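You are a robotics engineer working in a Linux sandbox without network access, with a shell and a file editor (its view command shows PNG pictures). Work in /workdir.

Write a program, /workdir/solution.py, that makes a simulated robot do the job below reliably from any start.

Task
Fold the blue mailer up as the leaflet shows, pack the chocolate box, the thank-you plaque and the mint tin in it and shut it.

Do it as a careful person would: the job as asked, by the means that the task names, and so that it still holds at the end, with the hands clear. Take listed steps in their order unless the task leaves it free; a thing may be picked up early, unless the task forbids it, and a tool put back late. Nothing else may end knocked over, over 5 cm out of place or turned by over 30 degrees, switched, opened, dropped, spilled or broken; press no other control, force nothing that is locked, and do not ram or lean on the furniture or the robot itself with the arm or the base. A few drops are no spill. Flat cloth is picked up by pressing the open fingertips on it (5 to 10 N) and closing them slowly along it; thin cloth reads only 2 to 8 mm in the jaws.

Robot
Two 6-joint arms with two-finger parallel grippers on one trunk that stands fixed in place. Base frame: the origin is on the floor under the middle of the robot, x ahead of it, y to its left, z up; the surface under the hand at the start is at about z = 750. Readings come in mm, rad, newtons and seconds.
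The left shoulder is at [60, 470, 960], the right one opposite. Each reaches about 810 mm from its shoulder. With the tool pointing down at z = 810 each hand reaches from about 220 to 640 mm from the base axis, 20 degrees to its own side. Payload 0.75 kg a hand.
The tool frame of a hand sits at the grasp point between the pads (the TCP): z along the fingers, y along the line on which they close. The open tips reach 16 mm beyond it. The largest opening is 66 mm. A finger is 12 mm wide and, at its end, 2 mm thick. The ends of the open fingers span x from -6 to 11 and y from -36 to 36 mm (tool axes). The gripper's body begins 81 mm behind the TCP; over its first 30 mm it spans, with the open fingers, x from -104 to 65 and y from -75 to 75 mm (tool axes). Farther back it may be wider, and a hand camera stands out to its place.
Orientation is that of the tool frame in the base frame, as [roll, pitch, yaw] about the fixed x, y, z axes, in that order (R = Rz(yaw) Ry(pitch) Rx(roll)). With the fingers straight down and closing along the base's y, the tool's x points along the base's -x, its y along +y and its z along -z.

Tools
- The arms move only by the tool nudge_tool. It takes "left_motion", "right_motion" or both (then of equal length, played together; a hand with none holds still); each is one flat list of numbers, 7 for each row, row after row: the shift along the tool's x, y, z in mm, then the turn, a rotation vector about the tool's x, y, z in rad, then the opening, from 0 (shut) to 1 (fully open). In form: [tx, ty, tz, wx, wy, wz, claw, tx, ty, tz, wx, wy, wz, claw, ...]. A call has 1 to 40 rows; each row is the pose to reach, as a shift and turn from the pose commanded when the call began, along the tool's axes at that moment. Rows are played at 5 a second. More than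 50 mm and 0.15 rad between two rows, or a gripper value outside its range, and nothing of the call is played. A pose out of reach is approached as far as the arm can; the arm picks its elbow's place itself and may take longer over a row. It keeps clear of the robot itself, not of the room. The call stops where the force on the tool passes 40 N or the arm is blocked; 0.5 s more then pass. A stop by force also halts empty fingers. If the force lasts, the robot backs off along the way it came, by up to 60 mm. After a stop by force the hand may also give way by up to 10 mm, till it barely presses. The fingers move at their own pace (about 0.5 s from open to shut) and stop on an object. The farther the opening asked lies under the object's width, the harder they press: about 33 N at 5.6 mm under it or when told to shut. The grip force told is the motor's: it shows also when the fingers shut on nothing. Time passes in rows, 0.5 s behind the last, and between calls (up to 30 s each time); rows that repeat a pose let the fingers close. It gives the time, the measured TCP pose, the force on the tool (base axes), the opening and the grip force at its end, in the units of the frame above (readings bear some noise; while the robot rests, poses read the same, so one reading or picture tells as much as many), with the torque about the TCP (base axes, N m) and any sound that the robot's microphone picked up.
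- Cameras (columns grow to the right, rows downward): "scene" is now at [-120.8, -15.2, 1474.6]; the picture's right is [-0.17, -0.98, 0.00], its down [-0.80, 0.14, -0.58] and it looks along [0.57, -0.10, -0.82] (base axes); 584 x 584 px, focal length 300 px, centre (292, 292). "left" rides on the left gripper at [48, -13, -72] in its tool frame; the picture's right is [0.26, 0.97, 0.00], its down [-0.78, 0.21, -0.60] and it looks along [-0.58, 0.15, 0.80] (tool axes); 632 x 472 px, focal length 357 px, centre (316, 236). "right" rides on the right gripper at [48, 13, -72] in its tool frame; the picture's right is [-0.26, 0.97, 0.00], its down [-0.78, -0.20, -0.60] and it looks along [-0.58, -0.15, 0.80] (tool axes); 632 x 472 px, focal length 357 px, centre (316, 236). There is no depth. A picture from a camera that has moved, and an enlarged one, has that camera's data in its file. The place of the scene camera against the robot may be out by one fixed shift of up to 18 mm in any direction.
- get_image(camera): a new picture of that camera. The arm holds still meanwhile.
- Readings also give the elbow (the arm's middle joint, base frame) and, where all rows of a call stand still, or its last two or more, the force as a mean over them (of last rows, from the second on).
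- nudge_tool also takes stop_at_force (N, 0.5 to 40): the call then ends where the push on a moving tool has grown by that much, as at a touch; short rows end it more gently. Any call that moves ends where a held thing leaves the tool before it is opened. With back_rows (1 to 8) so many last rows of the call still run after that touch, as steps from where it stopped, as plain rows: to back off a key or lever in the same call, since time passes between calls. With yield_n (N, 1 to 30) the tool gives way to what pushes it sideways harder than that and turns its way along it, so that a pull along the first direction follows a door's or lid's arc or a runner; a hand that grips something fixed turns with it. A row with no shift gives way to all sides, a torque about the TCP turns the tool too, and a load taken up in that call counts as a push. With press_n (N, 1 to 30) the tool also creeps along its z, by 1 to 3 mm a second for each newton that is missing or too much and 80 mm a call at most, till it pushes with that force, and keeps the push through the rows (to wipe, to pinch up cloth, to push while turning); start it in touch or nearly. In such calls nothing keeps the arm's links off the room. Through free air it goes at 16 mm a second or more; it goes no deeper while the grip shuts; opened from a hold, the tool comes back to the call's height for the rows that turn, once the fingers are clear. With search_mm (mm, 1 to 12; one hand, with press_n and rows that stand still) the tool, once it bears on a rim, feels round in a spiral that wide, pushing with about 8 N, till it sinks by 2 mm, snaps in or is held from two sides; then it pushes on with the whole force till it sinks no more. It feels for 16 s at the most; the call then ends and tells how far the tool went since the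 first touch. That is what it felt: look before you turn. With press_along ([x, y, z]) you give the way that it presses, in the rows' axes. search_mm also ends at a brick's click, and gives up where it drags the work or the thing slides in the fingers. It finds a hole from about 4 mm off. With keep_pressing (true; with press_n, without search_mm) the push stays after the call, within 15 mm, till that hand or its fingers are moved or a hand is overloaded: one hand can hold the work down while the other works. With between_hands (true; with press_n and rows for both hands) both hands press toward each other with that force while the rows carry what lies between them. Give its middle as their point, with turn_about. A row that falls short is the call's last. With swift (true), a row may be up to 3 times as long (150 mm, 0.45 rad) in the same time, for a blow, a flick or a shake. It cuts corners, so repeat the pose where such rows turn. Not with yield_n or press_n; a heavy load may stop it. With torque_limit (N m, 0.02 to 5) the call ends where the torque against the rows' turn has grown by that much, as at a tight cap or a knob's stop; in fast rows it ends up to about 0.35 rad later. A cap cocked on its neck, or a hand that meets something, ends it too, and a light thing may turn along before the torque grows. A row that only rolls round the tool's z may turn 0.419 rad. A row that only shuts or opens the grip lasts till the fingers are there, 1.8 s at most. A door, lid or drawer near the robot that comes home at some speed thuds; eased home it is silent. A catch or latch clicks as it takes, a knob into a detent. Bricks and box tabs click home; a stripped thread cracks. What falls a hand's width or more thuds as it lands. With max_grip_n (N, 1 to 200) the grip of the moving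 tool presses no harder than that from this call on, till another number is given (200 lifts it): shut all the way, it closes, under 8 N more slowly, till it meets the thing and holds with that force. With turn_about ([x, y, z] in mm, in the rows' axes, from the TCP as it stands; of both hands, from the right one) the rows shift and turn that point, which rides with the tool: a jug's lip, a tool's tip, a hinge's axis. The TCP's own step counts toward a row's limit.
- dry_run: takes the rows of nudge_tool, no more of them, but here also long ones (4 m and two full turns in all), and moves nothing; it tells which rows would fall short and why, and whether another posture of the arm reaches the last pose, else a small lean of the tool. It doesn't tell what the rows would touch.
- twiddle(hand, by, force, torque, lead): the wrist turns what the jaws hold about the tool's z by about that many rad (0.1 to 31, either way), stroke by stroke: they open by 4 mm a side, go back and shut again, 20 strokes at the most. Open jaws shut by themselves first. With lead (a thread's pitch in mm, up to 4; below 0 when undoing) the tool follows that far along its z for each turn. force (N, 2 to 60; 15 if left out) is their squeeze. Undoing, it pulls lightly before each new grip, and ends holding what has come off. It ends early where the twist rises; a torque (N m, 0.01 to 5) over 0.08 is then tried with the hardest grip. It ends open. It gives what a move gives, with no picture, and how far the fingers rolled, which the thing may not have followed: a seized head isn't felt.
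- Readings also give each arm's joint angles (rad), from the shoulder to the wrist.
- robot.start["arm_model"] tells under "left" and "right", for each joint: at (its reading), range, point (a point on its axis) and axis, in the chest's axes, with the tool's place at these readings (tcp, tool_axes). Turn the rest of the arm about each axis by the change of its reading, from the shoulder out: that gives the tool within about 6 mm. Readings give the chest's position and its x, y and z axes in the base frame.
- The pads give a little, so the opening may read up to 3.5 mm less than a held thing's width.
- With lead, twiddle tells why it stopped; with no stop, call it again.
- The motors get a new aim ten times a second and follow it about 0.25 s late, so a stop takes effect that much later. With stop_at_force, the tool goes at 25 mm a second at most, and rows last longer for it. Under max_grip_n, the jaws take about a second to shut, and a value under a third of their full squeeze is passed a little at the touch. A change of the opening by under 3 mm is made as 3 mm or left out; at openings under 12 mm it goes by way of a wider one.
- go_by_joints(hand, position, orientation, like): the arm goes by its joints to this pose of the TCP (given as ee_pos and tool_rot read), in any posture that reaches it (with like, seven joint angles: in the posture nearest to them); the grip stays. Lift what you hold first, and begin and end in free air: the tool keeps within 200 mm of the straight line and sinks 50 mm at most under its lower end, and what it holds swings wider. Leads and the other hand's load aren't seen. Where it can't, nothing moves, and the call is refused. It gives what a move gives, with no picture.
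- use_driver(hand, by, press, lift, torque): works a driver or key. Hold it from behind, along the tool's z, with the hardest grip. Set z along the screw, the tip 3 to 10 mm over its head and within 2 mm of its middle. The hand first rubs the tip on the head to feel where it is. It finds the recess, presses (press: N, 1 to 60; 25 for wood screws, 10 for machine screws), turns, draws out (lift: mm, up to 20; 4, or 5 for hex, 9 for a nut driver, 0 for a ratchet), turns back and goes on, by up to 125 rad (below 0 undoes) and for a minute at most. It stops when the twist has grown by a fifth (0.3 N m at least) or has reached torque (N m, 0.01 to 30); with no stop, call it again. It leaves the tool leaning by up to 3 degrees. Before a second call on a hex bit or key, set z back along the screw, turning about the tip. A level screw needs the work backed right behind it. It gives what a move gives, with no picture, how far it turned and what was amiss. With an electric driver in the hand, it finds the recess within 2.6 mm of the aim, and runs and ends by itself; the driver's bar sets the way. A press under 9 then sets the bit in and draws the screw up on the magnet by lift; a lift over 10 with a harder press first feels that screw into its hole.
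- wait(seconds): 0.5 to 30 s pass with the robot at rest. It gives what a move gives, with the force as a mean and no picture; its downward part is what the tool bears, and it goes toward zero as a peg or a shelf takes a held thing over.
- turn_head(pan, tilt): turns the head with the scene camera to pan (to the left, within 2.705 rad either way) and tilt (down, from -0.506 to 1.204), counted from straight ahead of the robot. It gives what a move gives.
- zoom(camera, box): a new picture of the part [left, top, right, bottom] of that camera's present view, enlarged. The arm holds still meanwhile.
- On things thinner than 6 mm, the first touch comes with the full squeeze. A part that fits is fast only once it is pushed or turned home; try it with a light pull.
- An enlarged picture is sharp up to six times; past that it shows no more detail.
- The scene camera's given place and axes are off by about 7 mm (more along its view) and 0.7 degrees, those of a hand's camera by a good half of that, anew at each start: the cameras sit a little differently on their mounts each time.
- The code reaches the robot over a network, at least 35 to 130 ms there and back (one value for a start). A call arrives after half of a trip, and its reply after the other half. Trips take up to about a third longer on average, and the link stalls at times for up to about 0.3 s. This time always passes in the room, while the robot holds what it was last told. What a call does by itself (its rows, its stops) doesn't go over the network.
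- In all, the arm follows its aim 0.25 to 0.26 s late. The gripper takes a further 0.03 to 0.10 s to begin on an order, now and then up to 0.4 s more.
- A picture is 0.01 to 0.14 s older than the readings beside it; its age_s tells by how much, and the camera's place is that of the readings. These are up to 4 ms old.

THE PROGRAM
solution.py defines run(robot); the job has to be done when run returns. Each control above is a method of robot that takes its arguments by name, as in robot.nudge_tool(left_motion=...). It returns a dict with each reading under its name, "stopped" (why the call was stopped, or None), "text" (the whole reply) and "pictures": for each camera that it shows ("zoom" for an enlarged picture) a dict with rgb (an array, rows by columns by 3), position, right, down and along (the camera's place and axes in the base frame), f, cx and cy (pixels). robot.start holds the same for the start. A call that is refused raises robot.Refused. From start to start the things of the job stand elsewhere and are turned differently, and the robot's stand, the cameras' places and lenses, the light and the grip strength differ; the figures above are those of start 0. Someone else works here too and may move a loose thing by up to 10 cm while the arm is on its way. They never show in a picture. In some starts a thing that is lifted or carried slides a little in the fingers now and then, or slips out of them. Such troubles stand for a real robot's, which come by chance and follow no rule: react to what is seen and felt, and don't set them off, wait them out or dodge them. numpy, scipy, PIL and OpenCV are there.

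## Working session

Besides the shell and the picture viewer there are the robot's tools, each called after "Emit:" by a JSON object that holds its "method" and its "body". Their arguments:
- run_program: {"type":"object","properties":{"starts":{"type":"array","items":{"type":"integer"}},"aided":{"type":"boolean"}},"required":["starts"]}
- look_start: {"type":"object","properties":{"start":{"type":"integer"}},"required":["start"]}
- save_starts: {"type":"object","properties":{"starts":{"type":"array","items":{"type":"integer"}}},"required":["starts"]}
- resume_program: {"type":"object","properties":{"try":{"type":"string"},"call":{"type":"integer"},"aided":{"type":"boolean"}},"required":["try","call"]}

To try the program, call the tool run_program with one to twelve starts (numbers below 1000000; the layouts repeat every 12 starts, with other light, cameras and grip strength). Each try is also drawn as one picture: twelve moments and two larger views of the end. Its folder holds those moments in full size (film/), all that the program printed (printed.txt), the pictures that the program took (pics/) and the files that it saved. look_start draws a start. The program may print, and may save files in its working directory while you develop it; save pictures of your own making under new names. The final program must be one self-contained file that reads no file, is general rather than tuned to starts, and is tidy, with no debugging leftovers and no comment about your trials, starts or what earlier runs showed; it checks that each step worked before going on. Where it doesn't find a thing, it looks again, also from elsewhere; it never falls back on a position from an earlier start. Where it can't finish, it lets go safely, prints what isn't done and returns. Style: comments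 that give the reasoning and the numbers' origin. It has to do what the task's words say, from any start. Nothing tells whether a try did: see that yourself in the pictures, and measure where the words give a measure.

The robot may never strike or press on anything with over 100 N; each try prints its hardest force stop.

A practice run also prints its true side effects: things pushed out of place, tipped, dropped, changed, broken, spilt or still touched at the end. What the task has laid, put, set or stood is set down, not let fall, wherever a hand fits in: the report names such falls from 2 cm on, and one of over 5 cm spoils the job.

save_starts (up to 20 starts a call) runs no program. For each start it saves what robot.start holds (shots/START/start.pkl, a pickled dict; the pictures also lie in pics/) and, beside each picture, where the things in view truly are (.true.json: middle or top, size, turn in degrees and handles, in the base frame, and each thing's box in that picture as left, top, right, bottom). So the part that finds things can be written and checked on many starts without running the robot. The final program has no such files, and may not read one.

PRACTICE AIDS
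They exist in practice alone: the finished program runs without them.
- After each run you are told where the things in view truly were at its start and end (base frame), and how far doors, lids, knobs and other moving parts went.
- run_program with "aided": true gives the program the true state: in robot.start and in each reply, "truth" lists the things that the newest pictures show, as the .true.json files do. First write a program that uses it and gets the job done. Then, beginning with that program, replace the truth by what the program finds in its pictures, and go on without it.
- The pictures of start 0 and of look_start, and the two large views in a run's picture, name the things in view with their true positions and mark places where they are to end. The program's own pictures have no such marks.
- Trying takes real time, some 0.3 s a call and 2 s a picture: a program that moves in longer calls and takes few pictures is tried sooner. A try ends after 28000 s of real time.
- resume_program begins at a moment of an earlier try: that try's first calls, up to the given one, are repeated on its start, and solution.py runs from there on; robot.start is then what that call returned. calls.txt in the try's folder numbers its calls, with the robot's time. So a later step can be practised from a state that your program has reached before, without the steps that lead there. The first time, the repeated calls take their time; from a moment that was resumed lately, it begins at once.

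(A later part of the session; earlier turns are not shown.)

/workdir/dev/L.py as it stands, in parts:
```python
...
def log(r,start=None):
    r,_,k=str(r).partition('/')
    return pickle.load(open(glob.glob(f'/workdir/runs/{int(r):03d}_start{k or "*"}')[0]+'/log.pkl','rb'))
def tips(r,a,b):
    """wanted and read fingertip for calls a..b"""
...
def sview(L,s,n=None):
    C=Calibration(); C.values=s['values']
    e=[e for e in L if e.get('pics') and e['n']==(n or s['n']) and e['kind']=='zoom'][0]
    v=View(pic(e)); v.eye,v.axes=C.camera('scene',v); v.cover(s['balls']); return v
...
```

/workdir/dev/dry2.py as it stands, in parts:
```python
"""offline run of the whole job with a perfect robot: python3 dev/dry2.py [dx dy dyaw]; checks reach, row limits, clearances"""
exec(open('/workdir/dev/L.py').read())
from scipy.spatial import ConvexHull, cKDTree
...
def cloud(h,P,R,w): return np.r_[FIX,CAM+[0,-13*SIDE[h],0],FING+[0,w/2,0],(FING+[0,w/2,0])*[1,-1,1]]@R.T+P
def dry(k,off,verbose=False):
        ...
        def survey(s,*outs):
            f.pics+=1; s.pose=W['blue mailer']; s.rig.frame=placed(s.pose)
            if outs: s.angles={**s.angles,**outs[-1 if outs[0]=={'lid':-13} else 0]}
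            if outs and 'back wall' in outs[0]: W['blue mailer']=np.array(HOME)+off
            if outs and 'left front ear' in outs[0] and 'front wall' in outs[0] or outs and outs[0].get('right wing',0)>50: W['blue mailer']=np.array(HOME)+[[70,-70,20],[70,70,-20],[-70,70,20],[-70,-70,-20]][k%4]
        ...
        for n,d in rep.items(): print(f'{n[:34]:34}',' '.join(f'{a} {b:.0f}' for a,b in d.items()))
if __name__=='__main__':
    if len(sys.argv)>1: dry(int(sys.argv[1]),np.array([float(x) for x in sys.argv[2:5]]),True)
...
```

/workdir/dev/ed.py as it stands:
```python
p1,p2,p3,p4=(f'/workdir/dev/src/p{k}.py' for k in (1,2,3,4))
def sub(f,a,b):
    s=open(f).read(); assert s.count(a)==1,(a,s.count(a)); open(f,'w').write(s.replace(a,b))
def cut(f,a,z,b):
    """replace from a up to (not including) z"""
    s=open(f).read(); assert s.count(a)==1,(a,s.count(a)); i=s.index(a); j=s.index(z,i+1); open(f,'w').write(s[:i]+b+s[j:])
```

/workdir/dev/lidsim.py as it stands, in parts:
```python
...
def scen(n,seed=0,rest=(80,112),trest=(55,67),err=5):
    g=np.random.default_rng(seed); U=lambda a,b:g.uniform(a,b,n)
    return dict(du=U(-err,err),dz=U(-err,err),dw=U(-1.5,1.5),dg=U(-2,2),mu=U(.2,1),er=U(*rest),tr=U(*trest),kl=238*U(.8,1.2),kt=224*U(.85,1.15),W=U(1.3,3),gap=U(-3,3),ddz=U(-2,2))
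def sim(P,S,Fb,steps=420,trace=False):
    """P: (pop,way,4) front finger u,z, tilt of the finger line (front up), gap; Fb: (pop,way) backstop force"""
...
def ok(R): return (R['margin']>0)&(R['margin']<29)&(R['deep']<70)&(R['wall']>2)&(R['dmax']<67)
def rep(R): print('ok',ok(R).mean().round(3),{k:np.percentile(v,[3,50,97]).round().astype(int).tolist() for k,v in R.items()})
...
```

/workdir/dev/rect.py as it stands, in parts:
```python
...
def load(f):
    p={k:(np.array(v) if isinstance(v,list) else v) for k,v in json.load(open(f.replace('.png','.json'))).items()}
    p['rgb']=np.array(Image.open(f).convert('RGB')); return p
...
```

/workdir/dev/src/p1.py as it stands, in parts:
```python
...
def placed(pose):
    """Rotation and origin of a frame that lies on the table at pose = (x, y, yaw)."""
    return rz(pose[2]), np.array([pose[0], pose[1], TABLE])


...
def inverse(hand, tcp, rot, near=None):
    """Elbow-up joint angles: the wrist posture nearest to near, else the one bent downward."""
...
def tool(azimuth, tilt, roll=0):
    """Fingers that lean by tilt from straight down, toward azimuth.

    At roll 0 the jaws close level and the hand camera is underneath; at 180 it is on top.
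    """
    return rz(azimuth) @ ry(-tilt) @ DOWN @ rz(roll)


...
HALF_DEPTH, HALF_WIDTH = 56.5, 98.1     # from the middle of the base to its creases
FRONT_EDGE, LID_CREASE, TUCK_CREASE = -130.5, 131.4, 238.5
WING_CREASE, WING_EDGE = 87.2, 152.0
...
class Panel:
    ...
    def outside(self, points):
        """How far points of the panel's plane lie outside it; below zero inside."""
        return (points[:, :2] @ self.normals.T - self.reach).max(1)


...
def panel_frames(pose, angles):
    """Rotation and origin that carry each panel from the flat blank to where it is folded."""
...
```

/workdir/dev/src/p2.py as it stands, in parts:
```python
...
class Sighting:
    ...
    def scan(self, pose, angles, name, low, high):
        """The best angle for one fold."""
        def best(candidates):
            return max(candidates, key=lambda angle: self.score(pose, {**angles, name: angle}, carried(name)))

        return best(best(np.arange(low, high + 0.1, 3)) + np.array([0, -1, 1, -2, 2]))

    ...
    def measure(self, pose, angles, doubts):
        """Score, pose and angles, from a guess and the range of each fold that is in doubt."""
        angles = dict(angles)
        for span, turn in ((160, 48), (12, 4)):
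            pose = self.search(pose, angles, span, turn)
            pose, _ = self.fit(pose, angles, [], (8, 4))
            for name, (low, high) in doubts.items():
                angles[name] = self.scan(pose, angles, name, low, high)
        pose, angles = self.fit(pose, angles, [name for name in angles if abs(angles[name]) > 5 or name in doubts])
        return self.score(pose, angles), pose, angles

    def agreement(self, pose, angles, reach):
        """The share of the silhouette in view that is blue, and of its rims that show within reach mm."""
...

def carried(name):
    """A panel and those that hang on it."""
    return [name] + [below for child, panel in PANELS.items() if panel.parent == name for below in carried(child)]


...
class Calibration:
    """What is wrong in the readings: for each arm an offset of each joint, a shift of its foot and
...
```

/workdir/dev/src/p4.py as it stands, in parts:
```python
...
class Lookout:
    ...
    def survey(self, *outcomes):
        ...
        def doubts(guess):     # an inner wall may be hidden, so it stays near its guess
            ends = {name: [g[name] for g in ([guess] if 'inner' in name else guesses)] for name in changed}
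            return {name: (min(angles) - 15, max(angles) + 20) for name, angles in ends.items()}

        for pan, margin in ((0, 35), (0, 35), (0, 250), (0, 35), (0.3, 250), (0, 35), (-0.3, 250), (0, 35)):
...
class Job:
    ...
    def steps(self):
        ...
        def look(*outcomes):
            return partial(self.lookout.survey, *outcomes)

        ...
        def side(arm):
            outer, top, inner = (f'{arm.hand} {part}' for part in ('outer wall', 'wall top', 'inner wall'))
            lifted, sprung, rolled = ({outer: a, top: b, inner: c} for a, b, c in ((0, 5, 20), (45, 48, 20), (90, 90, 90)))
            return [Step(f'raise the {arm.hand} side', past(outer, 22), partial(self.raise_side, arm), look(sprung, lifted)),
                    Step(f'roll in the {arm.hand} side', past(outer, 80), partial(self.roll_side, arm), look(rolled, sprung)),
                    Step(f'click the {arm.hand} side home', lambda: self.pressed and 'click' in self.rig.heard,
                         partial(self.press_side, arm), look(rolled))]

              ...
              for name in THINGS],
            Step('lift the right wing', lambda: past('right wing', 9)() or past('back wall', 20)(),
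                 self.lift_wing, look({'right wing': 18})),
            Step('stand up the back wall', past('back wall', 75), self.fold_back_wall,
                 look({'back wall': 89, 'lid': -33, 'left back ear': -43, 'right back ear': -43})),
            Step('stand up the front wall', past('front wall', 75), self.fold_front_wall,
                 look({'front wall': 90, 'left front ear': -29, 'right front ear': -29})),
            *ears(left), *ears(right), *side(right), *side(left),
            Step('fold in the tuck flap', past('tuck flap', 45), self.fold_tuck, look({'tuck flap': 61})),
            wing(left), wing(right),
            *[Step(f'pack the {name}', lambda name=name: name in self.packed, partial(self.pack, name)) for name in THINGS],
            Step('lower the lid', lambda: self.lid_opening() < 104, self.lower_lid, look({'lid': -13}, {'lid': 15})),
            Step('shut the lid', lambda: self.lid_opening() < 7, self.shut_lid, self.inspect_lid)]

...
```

```bash
cd /workdir && python3 - <<'E'
exec(open('dev/ed.py').read())
sub(p2,"""                angles[name] = self.scan(pose, angles, name, low, high)
        pose, angles = self.fit(pose, angles, [name for name in angles if abs(angles[name]) > 5 or name in doubts])
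        return""","""                angles[name] = self.scan(pose, angles, name, low, high)
            angles.update(dict.fromkeys(locked(angles), 90.0))
        pose, angles = self.fit(pose, angles, [name for name in angles if name not in locked(angles)
                                               and (abs(angles[name]) > 5 or name in doubts)])
        return""")
sub(p2,"def carried(name):",'''def locked(angles):
    """The folds that are held square: a rolled side with its ears and, once both are rolled, the other walls."""
    rolled = [hand for hand in HANDS if angles[f'{hand} outer wall'] > 80]
    return [name for name in PANELS if name.split()[0] in rolled and 'wing' not in name
            or name in ('front wall', 'back wall') and len(rolled) == 2]


def carried(name):''')
sub(p4,"""            ends = {name: [g[name] for g in ([guess] if 'inner' in name else guesses)] for name in changed}
            return {name: (min(angles) - 15, max(angles) + 20) for name, angles in ends.items()}
""","""            ends = {name: [g[name] for g in ([guess] if 'inner' in name else guesses)] for name in changed}
            return {name: (min(angles) - 15, min(max(angles) + 20, 103)) for name, angles in ends.items()}
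""")
sub(p4,"partial(self.press_side, arm), look(rolled))]","partial(self.press_side, arm), look())]")
E
cat > dev/resurvey.py <<'E'
"""replays logged surveys: python3 dev/resurvey.py RUN/START first last"""
exec(open('/workdir/dev/L.py').read())
SH = lambda n: ''.join(w[0] for w in n.split()) if n != 'lid' else 'lid'
def replay(r,a,b,extra=None):
    L=log(r); carry=None; errs=[]
    for s in L:
        if s['kind']!='survey' or not a<=s['n']<=b or s['tp'] is None: continue
        class R: calibration=Calibration(); frame=None
        R.calibration.values=s['values']
        class L2(Lookout):
            def face(self,pan): pass
            def close_up(self,*k): return sview(L,s)
        lo=L2(R); lo.pose,lo.angles=s['before'][0],carry or s['before'][1]
        try: lo.survey(*(s['outs'] or (extra(lo) if extra else ())))
        except Trouble: print(s['n'],'FAILED'); continue
        carry=lo.angles; e=lo.pose-s['tp']; errs.append(e); fr=s['fresh']
        print(s['n'],e.round(1),*[f"{SH(n)}={lo.angles[n]:.0f}/{fr[n]:.0f}" for n in fr if n in PANELS and (abs(lo.angles[n]-fr[n])>8 and 'inner' not in n and 'top' not in n or n in('lid','tuck flap'))],end=' | ')
    print('\n',r,'max',np.abs(errs).max(0).round(1))
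if __name__=='__main__': replay(sys.argv[1],int(sys.argv[2]),int(sys.argv[3]))
E
python3 dev/resurvey.py 70/0 305 455 & python3 dev/resurvey.py 70/5 310 460 > /tmp/o5; wait; cat /tmp/o5
```

```text
308 [-1.  -0.2 -0.5] lid=-45/-37 | 314 [-0.9 -0.1 -0.5] lid=-45/-37 | 323 [-0.5 -0.  -0.6] lid=-47/-38 | 330 [-0.6 -0.1 -0.6] lid=-50/-43 | 332 [-0.6 -0.6 -0.3] | 338 [-0.4 -1.  -0.4] lid=-36/-30 | 343 [-0.6 -1.1 -0.1] lid=-48/-39 | 354 [-0.4 -0.7 -0.2] lid=-47/-41 | 364 [-0.5 -0.7 -0.4] | 375 [-0.6 -0.6 -0.5] lid=-34/-28 tf=64/61 | 382 [-0.5 -0.7 -0.2] | 393 [-0.7 -0.7 -0.3] lid=-33/-28 tf=64/61 | 400 [-0.7 -0.6 -0.2] | 411 [-0.7 -0.7 -0.3] lid=-34/-29 tf=64/61 | 418 [-0.6 -0.6 -0.2] | 426 [-0.1 -0.1 -0.2] tf=60/50 lid=-35/-25 | 427 [-0.  -0.5 -0.4] tf=54/50 lid=-29/-25 | 435 [-0.2 -0.7 -0.7] tf=53/50 lid=-22/-18 | 436 [-0.2 -0.7 -0.7] tf=53/50 lid=-22/-18 | 442 [ 0.5 -0.5 -0.2] lid=-20/-16 tf=53/50 | 451 [-0.3 -0.5  0.1] tf=55/52 lid=-16/-12 | 452 [-0.3 -0.4  0.1] tf=55/52 lid=-16/-12 | 
 70/0 max [1.  1.1 0.7]
312 [-0.8 -0.  -0.1] | 318 [ 0.   0.3 -0.2] lid=-43/-39 | 327 [ 0.   0.4 -0.2] lid=-44/-38 | 334 [-0.2  0.   0. ] lid=-47/-42 | 336 [ 0.4 -0.8  0.3] | 342 [ 0.1 -0.9  0.2] lid=-39/-34 | 347 [-0.1 -0.9  0.1] lw=100/89 | 358 [-0.2 -0.8 -0. ] lw=100/89 lid=-49/-43 | 368 [-0.1  0.1  0.1] lw=100/88 | 379 [-0.2 -0.1  0.2] lw=100/88 lid=-40/-34 tf=63/61 | 386 [0.  0.3 0.1] lw=100/88 | 397 [-0.4  0.4  0.2] lid=-42/-34 tf=66/61 | 404 [-0.1  0.2  0.1] lw=100/88 | 415 [-0.1  0.   0.1] lid=-43/-34 tf=67/61 | 422 [-0.   0.2  0.1] lw=100/88 | 430 [0.2 0.1 0.2] tf=64/49 lid=-29/-17 lw=100/88 | 431 [ 0.1 -0.1  0.1] tf=56/49 lid=-23/-17 lw=100/88 | 439 [ 1.  -4.7 -0.2] tf=56/54 lid=-15/-14 lw=100/88 | 440 [ 1.1 -4.8 -0.3] tf=57/54 lid=-17/-14 lw=101/88 | 446 [0.7 0.5 0.2] lid=-21/-13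 tf=57/54 lw=101/88 | 455 [0.7 0.2 0. ] tf=62/63 lid=-3/-3 lw=101/88 | 456 [ 0.7  0.3 -0. ] tf=62/63 lid=-3/-3 lw=101/88 | 
 70/5 max [1.1 4.8 0.3]
```

```bash
cd /workdir && python3 - <<'E'
exec(open('/workdir/dev/L.py').read())
for r in ('70/0','70/5'):
  L=log(r); k=0
  for e in L:
    if e.get('kind')=='zoom' and e['r'].get('truth') and 300<e['n']<456:
        T={t['name'][12:]:t for t in e['r']['truth']}
        if all(n in T for n in ('lid','tuck flap','')):
            k+=1
            if k%3: continue
            c=np.array(T['']['centre']); R=rz(T['']['yaw']+90); loc=lambda p:((np.array(p)-[c[0],c[1],750])@R).round(1)
            A={'back wall':T['back wall']['now'] if 'back wall' in T else 89.5,'lid':T['lid']['now'],'tuck flap':T['tuck flap']['now']}
            F=panel_frames((0,0,0),A)
            m=lambda n,u:(F[n][0]@[u,0,0]+F[n][1]-[0,0,750]).round(1)
            print(e['n'],A,'lid piv',loc(T['lid']['pivot']),m('lid',LID_CREASE),'tuck piv',loc(T['tuck flap']['pivot']),m('lid',TUCK_CREASE),'tuck mid',loc(T['tuck flap']['centre']),m('tuck flap',(TUCK_CREASE+307)/2))
print(T['tuck flap'] if 'tuck flap' in T else T)
E
```

```text
411 {'back wall': 89.0, 'lid': -28.6, 'tuck flap': 61.2} lid piv [ 84.6 193.5  76. ] [57.8  0.  76.3] tuck piv [138.7 192.4 172. ] [110.7   0.  169.4] tuck mid [120.7 192.1 201. ] [ 92.8   0.  198.6]
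435 {'back wall': 89.5, 'lid': -17.8, 'tuck flap': 49.7} lid piv [53.4 -8.6 76. ] [57.2  0.  76.3] tuck piv [ 87.6  -8.7 181. ] [ 90.8   0.  178. ] tuck mid [ 70.5  -8.7 210. ] [ 72.9   0.  207.2]
451 {'back wall': 89.2, 'lid': -12.3, 'tuck flap': 52.2} lid piv [53.9 -8.9 76. ] [57.5  0.  76.3] tuck piv [ 77.9  -8.4 183. ] [ 81.8   0.  180.6] tuck mid [ 56.9  -9.  210. ] [ 60.2   0.  207.2]
415 {'back wall': 89.0, 'lid': -33.8, 'tuck flap': 61.0} lid piv [ 81.  200.3  76. ] [57.8  0.  76.3] tuck piv [144.1 200.1 166. ] [118.9   0.  164.2] tuck mid [129.  199.6 197. ] [103.8   0.  195. ]
439 {'back wall': 89.3, 'lid': -13.6, 'tuck flap': 54.4} lid piv [55.2 -5.6 76. ] [57.4  0.  76.3] tuck piv [ 81.6  -6.5 183. ] [ 83.9   0.  180.1] tuck mid [ 60.3  -5.7 209. ] [ 61.8   0.  206.3]
455 {'back wall': 90.7, 'lid': -3.2, 'tuck flap': 62.6} lid piv [53. -5. 76.] [55.6  0.  76.3] tuck piv [ 58.  -5. 186.] [ 60.3   0.  183.3] tuck mid [ 29.  -4. 203.] [ 30.6   0.  200.4]
{'name': 'blue mailer tuck flap', 'centre': [416.0, -14.0, 953.0], 'handles': [[393.0, -14.0, 966.0]], 'moves': 'turns', 'axis': [-0.01, -1.0, 0.0], 'pivot': [445.0, -15.0, 936.0], 'now': 62.6, 'shut_open': [90.0, 0.0]}
```

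```bash
cd /workdir && python3 - <<'E'
exec(open('/workdir/dev/L.py').read())
D=defaultdict(list)
for f in glob.glob('shots/*/pics/*.true.json'):
    t=json.load(open(f)); t=t if isinstance(t,list) else t.get('things',t)
    T={x['name'][12:]:x for x in t if x['name'].startswith('blue')}
    if '' not in T: continue
    c=np.array(T['']['centre']); R=rz(T['']['yaw']+90)
    for n,x in T.items():
        if 'pivot' in x: D[n].append(np.r_[((x['pivot']-c)@R)[:2],((x['centre']-c)@R)[:2]])
for n,v in D.items(): print(n,len(v),np.mean(v,0).round(1))
E
```

```text
left outer wall 36 [ -0.1  98.1  -0.  135.9]
left front ear 24 [-94.7  94.8 -92.6 120.1]
left wall top 36 [ -0.2 173.3  -0.2 176.8]
left inner wall 36 [ -0.3 180.1  -0.3 217. ]
front wall 24 [-56.9  -0.1 -94.   -0. ]
left back ear 36 [ 94.7  94.9  92.6 120.2]
back wall 33 [56.4 -0.1 94.1  0.1]
left lid wing 24 [184.5  87.4 185.6 115.2]
right back ear 30 [  94.8  -94.8   92.6 -120.3]
lid 18 [131.4   0.5 186.4   0.4]
right outer wall 30 [  -0.3  -98.3   -0.  -136. ]
right front ear 3 [ -94.8  -94.6  -93.1 -119.6]
right wall top 24 [   0.  -173.4   -0.  -176.9]
right inner wall 24 [  -0.1 -180.1   -0.1 -217. ]
right lid wing 18 [ 184.5  -87.   185.9 -115.1]
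```

```bash
cd /workdir && python3 - <<'E'
exec(open('dev/ed.py').read())
sub(p1,"-130.5, 131.4, 238.5","-130.5, 131.4, 241.4")
E
python3 dev/resurvey.py 70/0 305 455 & python3 dev/resurvey.py 70/5 310 460 > /tmp/o5; wait; cat /tmp/o5; cat dev/lidopt.py
```

```text
308 [-1.  -0.2 -0.5] lid=-45/-37 | 314 [-0.9 -0.1 -0.5] lid=-45/-37 | 323 [-0.5 -0.1 -0.6] lid=-46/-38 | 330 [-0.6 -0.1 -0.7] lid=-49/-43 | 332 [-0.6 -0.7 -0.3] | 338 [-0.4 -1.  -0.4] lid=-35/-30 | 343 [-0.6 -1.1 -0.1] lid=-46/-39 | 354 [-0.4 -0.7 -0.2] lid=-46/-41 | 364 [-0.5 -0.6 -0.4] | 375 [-0.6 -0.5 -0.5] lid=-32/-28 tf=64/61 | 382 [-0.5 -0.6 -0.2] | 393 [-0.7 -0.6 -0.2] lid=-32/-28 tf=64/61 | 400 [-0.7 -0.6 -0.2] | 411 [-0.7 -0.6 -0.3] lid=-32/-29 tf=64/61 | 418 [-0.6 -0.6 -0.2] | 426 [-0.1  0.  -0.1] tf=63/50 lid=-36/-25 | 427 [-0.1 -0.  -0.1] tf=63/50 lid=-35/-25 | 435 [-0.2 -0.7 -0.8] tf=55/50 lid=-21/-18 | 436 [-0.2 -0.7 -0.7] tf=53/50 lid=-20/-18 | 442 [ 0.5 -0.4 -0.2] lid=-19/-16 tf=53/50 | 451 [-0.3 -0.   0.3] tf=55/52 lid=-20/-12 | 452 [-0.3 -0.   0.3] tf=57/52 lid=-20/-12 | 
 70/0 max [1.  1.1 0.8]
312 [-0.8 -0.  -0.1] | 318 [ 0.   0.3 -0.2] lid=-43/-39 | 327 [ 0.   0.4 -0.2] lid=-44/-38 | 334 [-0.2  0.   0. ] lid=-46/-42 | 336 [ 0.4 -0.8  0.2] | 342 [ 0.1 -0.9  0.1] lid=-37/-34 | 347 [-0.1 -0.9  0.1] lw=100/89 | 358 [-0.2 -0.8 -0. ] lw=100/89 lid=-47/-43 | 368 [-0.1 -0.   0. ] lw=100/88 | 379 [-0.1 -0.2  0.2] lw=100/88 lid=-40/-34 tf=65/61 | 386 [0.  0.3 0.1] lw=100/88 | 397 [-0.4  0.4  0.2] lid=-44/-34 tf=69/61 | 404 [-0.2  0.2  0.2] lw=100/88 | 415 [-0.2  0.1  0.2] lid=-45/-34 tf=71/61 | 422 [-0.1  0.2  0.2] lw=100/88 | 430 [ 0.2 -0.1  0.2] tf=63/49 lid=-27/-17 lw=100/88 | 431 [0.1 0.1 0.2] tf=59/49 lid=-24/-17 lw=100/88 | 439 [ 1.  -4.7 -0.2] tf=59/54 lid=-16/-14 lw=100/88 | 440 [ 1.1 -4.8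 -0.3] tf=59/54 lid=-16/-14 lw=101/88 | 446 [0.6 0.5 0.2] lid=-21/-13 tf=59/54 lw=101/88 | 455 [ 0.7  0.2 -0. ] tf=61/63 lid=-1/-3 lw=101/88 | 456 [ 0.7  0.3 -0. ] tf=61/63 lid=-1/-3 lw=101/88 | 
 70/5 max [1.1 4.8 0.3]
import sys; sys.path.insert(0,'/workdir/dev')
from lidsim import *
np.set_printoptions(suppress=True,linewidth=200)
def cost(R):
    sp=lambda x:np.logaddexp(0,x)
    m=np.where(R['margin']>29,-10,R['margin'])
    c=sp((5-m)/2)+sp((R['deep']-62)/2)+sp((9-R['wall'])/2)+sp((R['dmax']-59)/2)+.3*sp((R['tipf']+10)/25)+.3*sp((R['tipb']+10)/25)+.3*sp((R['slide']-6)/3)+.2*sp(R['F']-8.5)
    return (c+.1*c**2).mean(1)
P0=np.array([[68,222,0,10],[15,208,5,30],[-26,178,15,60],[-53,141,8,61],[-32,119,-4,58],[-10,105,-20,45],[-19,88,-22,39],[-32,84,-10,37.]])
F0=np.array([0,0,0,0,.6,3.5,3,1.])
sc=lambda n,k:scen(n,k,(72,106),(50,68),7)
if __name__=='__main__':
    S=sc(600,1); rep(sim(P0[None],S,F0[None])[0])
    g=np.random.default_rng(0); x=np.r_[P0.ravel(),F0]; sd=np.r_[np.tile([4,3,4,3],len(P0)),np.r_[0,0,0,0,.3,.3,.3,.3]]
    for it in range(int(sys.argv[1])):
        z=g.normal(size=(32,len(x))); X=x+sd*np.r_[z,-z]; P=X[:,:P0.size].reshape(64,-1,4); P[...,3]=np.clip(P[...,3],10,66); P[...,2]=np.clip(P[...,2],-22,18); P[:,1,2:]=np.minimum(P[:,1,2:],[6,35]); P[:,0]=P0[0]; X[:,P0.size:]=np.clip(X[:,P0.size:],0,3.5)
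        c=cost(sim(P,sc(48,it+10),X[:,P0.size:],steps=360)[0])+2e-4*(np.diff(P-P0,axis=1)**2).sum((1,2))
        w=np.log(16.5)-np.log(np.arange(1,17)); w/=w.sum(); E=X[np.argsort(c)[:16]]; sd=.93*sd+.07*np.sqrt(w@(E-x)**2); x=w@E
        if it%40==39: print(it,np.median(c).round(2),end=' '); rep(sim(x[:P0.size].reshape(1,-1,4),S,x[None,P0.size:])[0])
    P=x[:P0.size].reshape(1,-1,4); print(np.c_[P[0],x[P0.size:]].round(1)); np.save('/tmp/lid.npy',x)
    R,tr=sim(P,S,x[None,P0.size:],trace=True); print(np.percentile(tr[1::2,:,:3],[3,50,97],axis=1).transpose(1,2,0).reshape(len(P0)-1,-1).round())
    m=np.median(tr[1::2],axis=1); print(np.c_[m[:,3:5],P[0,1:,2:],(P[0,1:,:2]-m[:,3:5])/[6,2.1],m[:,5:]].round(1))
    for kw in (dict(err=10),dict(rest=(50,70)),dict(trest=(40,50)),dict(rest=(35,50),trest=(45,55))): print(kw,end=' '); print(ok(sim(P,scen(300,3,**kw),x[None,P0.size:])[0]).mean())
```

```bash
cd /workdir && sed -i 's/107/110/g; s/68\.5/67.5/g; s/57\.5+76/57+76/' dev/lidsim.py && python3 - <<'E'
import sys; sys.path.insert(0,'/workdir/dev')
from lidsim import *
np.set_printoptions(suppress=True,linewidth=200)
T=np.array([(68,222,0,10,0,0),(18,200,-4,33,0,.6),(-21,177,4,59,-.3,1),(-58,150,5,61,-.6,1.8),(-45,126,-5,63,2,2.4),(-31,115,-20,51,4.4,3.7),(-37,97,-22,39,3.5,5.9),(-48,95,-8,37,1.7,4.9)])
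P=np.c_[T[:,0]+6*T[:,4],T[:,1]-2.1*T[:,5],T[:,2:4]]; F=np.array([0,0,0,0,.7,3.4,3.1,.9]); np.save('/tmp/lid0.npy',np.r_[P.ravel(),F]); print(P.round(1).tolist())
for kw in (dict(rest=(72,106),trest=(50,68),err=7),dict(rest=(98,106),trest=(50,54),err=7),dict(rest=(72,95),trest=(58,66),err=7),dict(rest=(72,95),trest=(58,66),err=11)):
    S=scen(500,1,**kw); R,_=sim(P[None],S,F[None]); rep(R)
o=ok(R)[0]
for k in S: print(k,o[S[k]<np.percentile(S[k],25)].mean().round(2),o[S[k]>np.percentile(S[k],75)].mean().round(2),end='; ')
E
python3 - <<'E'
exec(open('/workdir/dev/L.py').read())
print(); tips('70/0',453,467); print(); tips('70/5',458,471)
E
```

```text
[[68.0, 222.0, 0.0, 10.0], [18.0, 198.7, -4.0, 33.0], [-22.8, 174.9, 4.0, 59.0], [-61.6, 146.2, 5.0, 61.0], [-33.0, 121.0, -5.0, 63.0], [-4.6, 107.2, -20.0, 51.0], [-16.0, 84.6, -22.0, 39.0], [-37.8, 84.7, -8.0, 37.0]]
ok 0.992 {'margin': [2, 9, 11], 'deep': [38, 50, 60], 'wall': [8, 19, 26], 'dmax': [36, 47, 55], 'tipf': [-99, -74, -6], 'tipb': [-99, -32, 65], 'slide': [0, 1, 6], 'F': [7, 9, 11], 'e': [9, 20, 27]}
ok 0.98 {'margin': [1, 8, 10], 'deep': [39, 51, 60], 'wall': [7, 18, 26], 'dmax': [36, 46, 53], 'tipf': [-99, -70, 2], 'tipb': [-99, -44, 49], 'slide': [0, 1, 8], 'F': [7, 9, 11], 'e': [8, 19, 27]}
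ok 1.0 {'margin': [5, 9, 11], 'deep': [37, 50, 60], 'wall': [8, 19, 26], 'dmax': [41, 48, 55], 'tipf': [-99, -78, -20], 'tipb': [-99, -24, 72], 'slide': [0, 1, 4], 'F': [7, 9, 11], 'e': [9, 21, 27]}
ok 0.942 {'margin': [-2, 9, 11], 'deep': [33, 51, 63], 'wall': [4, 19, 29], 'dmax': [35, 48, 56], 'tipf': [-99, -80, -18], 'tipb': [-99, -29, 90], 'slide': [0, 1, 5], 'F': [6, 9, 11], 'e': [7, 21, 28]}
du 0.95 0.98; dz 0.96 0.81; dw 0.94 0.94; dg 0.94 0.98; mu 0.98 0.9; er 0.95 0.94; tr 0.93 0.96; kl 0.96 0.94; kt 0.97 0.92; W 0.98 0.95; gap 0.95 0.92; ddz 0.95 0.92; 
453 l [126. 418. 172.] miss [-2.4  0.9 -4. ] [0.1 0.7 0.1] F [0. 0. 0.] w 0 0.0
455 l [-20. 200. 130.] miss [-1.3  0.8 -3.2] [ 0.5  0.4 -0.1] F [0. 0. 0.] w 0 0.0
456 l [ 80. 170.  60.] miss [-2.4  1.3 -5.2] [0.4 0.3 0.1] F [0. 0. 0.] w 0 0.0
457 r [ -20. -200.  130.] miss [-0.8 -0.8 -0.3] [-0.3  0.2  0.3] F [0. 0. 0.] w 10 9.9
460 r [-21.  30. 179.] miss [ 2.  -1.  -1.2] [-0.3 -0.3 -0.1] F [-0.  0. -1.] w 59 58.5
461 l [72. 34. 40.] miss [-4.9  1.  -6.2] [ 0.3  0.7 -0.5] F [0. 0. 0.] w 0 0.0
462 l [60. 34. 40.] miss [ 2.9  2.2 -3.8] [0.4 0.1 0.5] F [0. 0. 0.] w 0 0.0
463 r [-48.  30.  97.] miss [ 9.7 -6.4 -2. ] [-0.9 -1.8  1.2] F [ 2.  0. -5.] w 37 38.7
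464 r [-14.  30.  80.] miss [10.8  2.4 26.3] [ 1.5 -3.5  1.9] F [ 0.  0. -6.] w 20 38.3
465 l [ 85. 190. 110.] miss [ 0.5  1.8 -2.1] [ 0.2 -0.   0.1] F [0. 0. 0.] w 0 0.0
466 r [-25.  30.  80.] miss [ 6.   1.9 15.7] [ 0.3 -3.1  3.3] F [ 0.  0. -7.] w 0 38.7
467 l [ 85. 190. 110.] miss [-0.7  2.3 -0.4] [ 0.3  0.  -0.1] F [0. 0. 0.] w 0 0.0
467 r [-25.  30.  80.] miss [ 5.1  1.8 15.6] [ 0.2 -3.2  3.3] F [ 0.  0. -7.] w 0 38.5

459 l [-20. 200. 130.] miss [-3.2  1.1 -3.2] [ 0.4  0.5 -0. ] F [0. 0. 0.] w 0 0.0
460 l [ 80. 170.  60.] miss [-3.1  1.6 -5.5] [ 0.4  0.5 -0.1] F [0. 0. 0.] w 0 0.0
461 r [ -20. -200.  130.] miss [ 0.  -0.5  0.8] [-0.2 -0.3  0.2] F [0. 0. 0.] w 10 10.0
464 r [-21.  30. 179.] miss [ 3.4 -1.6 -2.4] [-0.3  0.  -0.2] F [-0.  0. -1.] w 59 58.7
465 l [72. 34. 40.] miss [-4.4  1.  -7. ] [ 0.5  0.5 -0.5] F [0. 0. 0.] w 0 0.0
466 l [60. 34. 40.] miss [ 3.4  3.4 -2.6] [0.  0.5 0.7] F [0. 0. 0.] w 0 0.0
467 r [-48.  30.  97.] miss [ 8.9 -5.1 -2.9] [-0.8 -1.5  1.4] F [ 2.  0. -5.] w 37 40.3
468 r [-14.  30.  80.] miss [ 0.   1.9 -3.1] [-0.3 -0.3  0.8] F [ 0.  0. -6.] w 20 19.7
469 l [ 85. 190. 110.] miss [ 1.4  1.5 -2.5] [0.3 0.1 0.3] F [0. 0. 0.] w 0 0.0
470 r [-25.  30.  80.] miss [ 3.4 -2.5 -2.9] [-0.6 -0.6  0.2] F [ 0.  0. -7.] w 0 0.0
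471 l [ 85. 190. 110.] miss [ 0.3  1.8 -0.5] [0.3 0.1 0.1] F [0. 0. 0.] w 0 0.0
471 r [-25.  30.  80.] miss [ 2.6 -3.2 -2.8] [-0.7 -0.7  0.3] F [ 0.  0. -7.] w 0 0.0
```

```bash
cd /workdir && cat > /tmp/c.py <<'E'
src=open('/workdir/dev/dry2.py').read().split('def dry(')[0]; exec(src)
pose=(392,-20,0); F=placed(pose)
states=[panel_frames(pose,{'back wall':w,'lid':l-w,'left back ear':-max(0,w-140)*3,'right back ear':-max(0,w-140)*3}) for w,l in ((105,105),(120,107),(135,102),(150,98),(160,98))]
def ev(spot,az,tilt,roll):
    R=tool(az,tilt,roll); P=F[1]+[*spot,3]-R@FINGERTIP; q=inverse('left',P,R); C=cloud('left',P,R,0)
    deck=np.hypot(np.maximum(C[:,0]-DECK_X,0),np.maximum(C[:,2]-DECK_Z,0)).min(); C=C[C[:,2]>770]
    pan=min(np.hypot(np.maximum(PANELS[n].outside((C-o)@r),0),((C-o)@r)[:,2]).min() for S in states for n,(r,o) in S.items() if n in('lid','tuck flap','left wing','back wall','left back ear'))
    return round(deck),round(pan),np.degrees(q[3:]).round().tolist()
print(ev((-43,35),-35,38,90))
out=[]
for az in (-45,-35,-25,-15,-5):
  for tilt in (22,30,38):
    for roll in (60,75,90,105,120,-60,-90,-120):
        d,p,q=ev((-43,35),az,tilt,roll); out.append((min(d-15,p*1.5),az,tilt,roll,d,p,q))
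for o in sorted(out)[::-1][:10]: print(o)
E
python3 /tmp/c.py
```

```text
(37, 3, [76.0, 18.0, -10.0])
(18.0, -5, 38, -60, 50, 12, [55.0, 43.0, -166.0])
(16.5, -5, 38, -120, 38, 11, [56.0, 43.0, 133.0])
(15.0, -5, 38, 105, 41, 10, [55.0, 43.0, -1.0])
(15.0, -5, 38, 90, 51, 10, [55.0, 43.0, -16.0])
(15.0, -5, 38, 60, 49, 10, [55.0, 43.0, -46.0])
(15.0, -15, 38, -60, 53, 10, [61.0, 34.0, -164.0])
(13.5, -5, 38, 75, 52, 9, [55.0, 43.0, -31.0])
(13.5, -5, 38, -90, 54, 9, [55.0, 43.0, 163.0])
(13, -15, 38, 105, 28, 11, [61.0, 35.0, 2.0])
(12.0, -15, 38, 75, 53, 8, [61.0, 35.0, -28.0])
```

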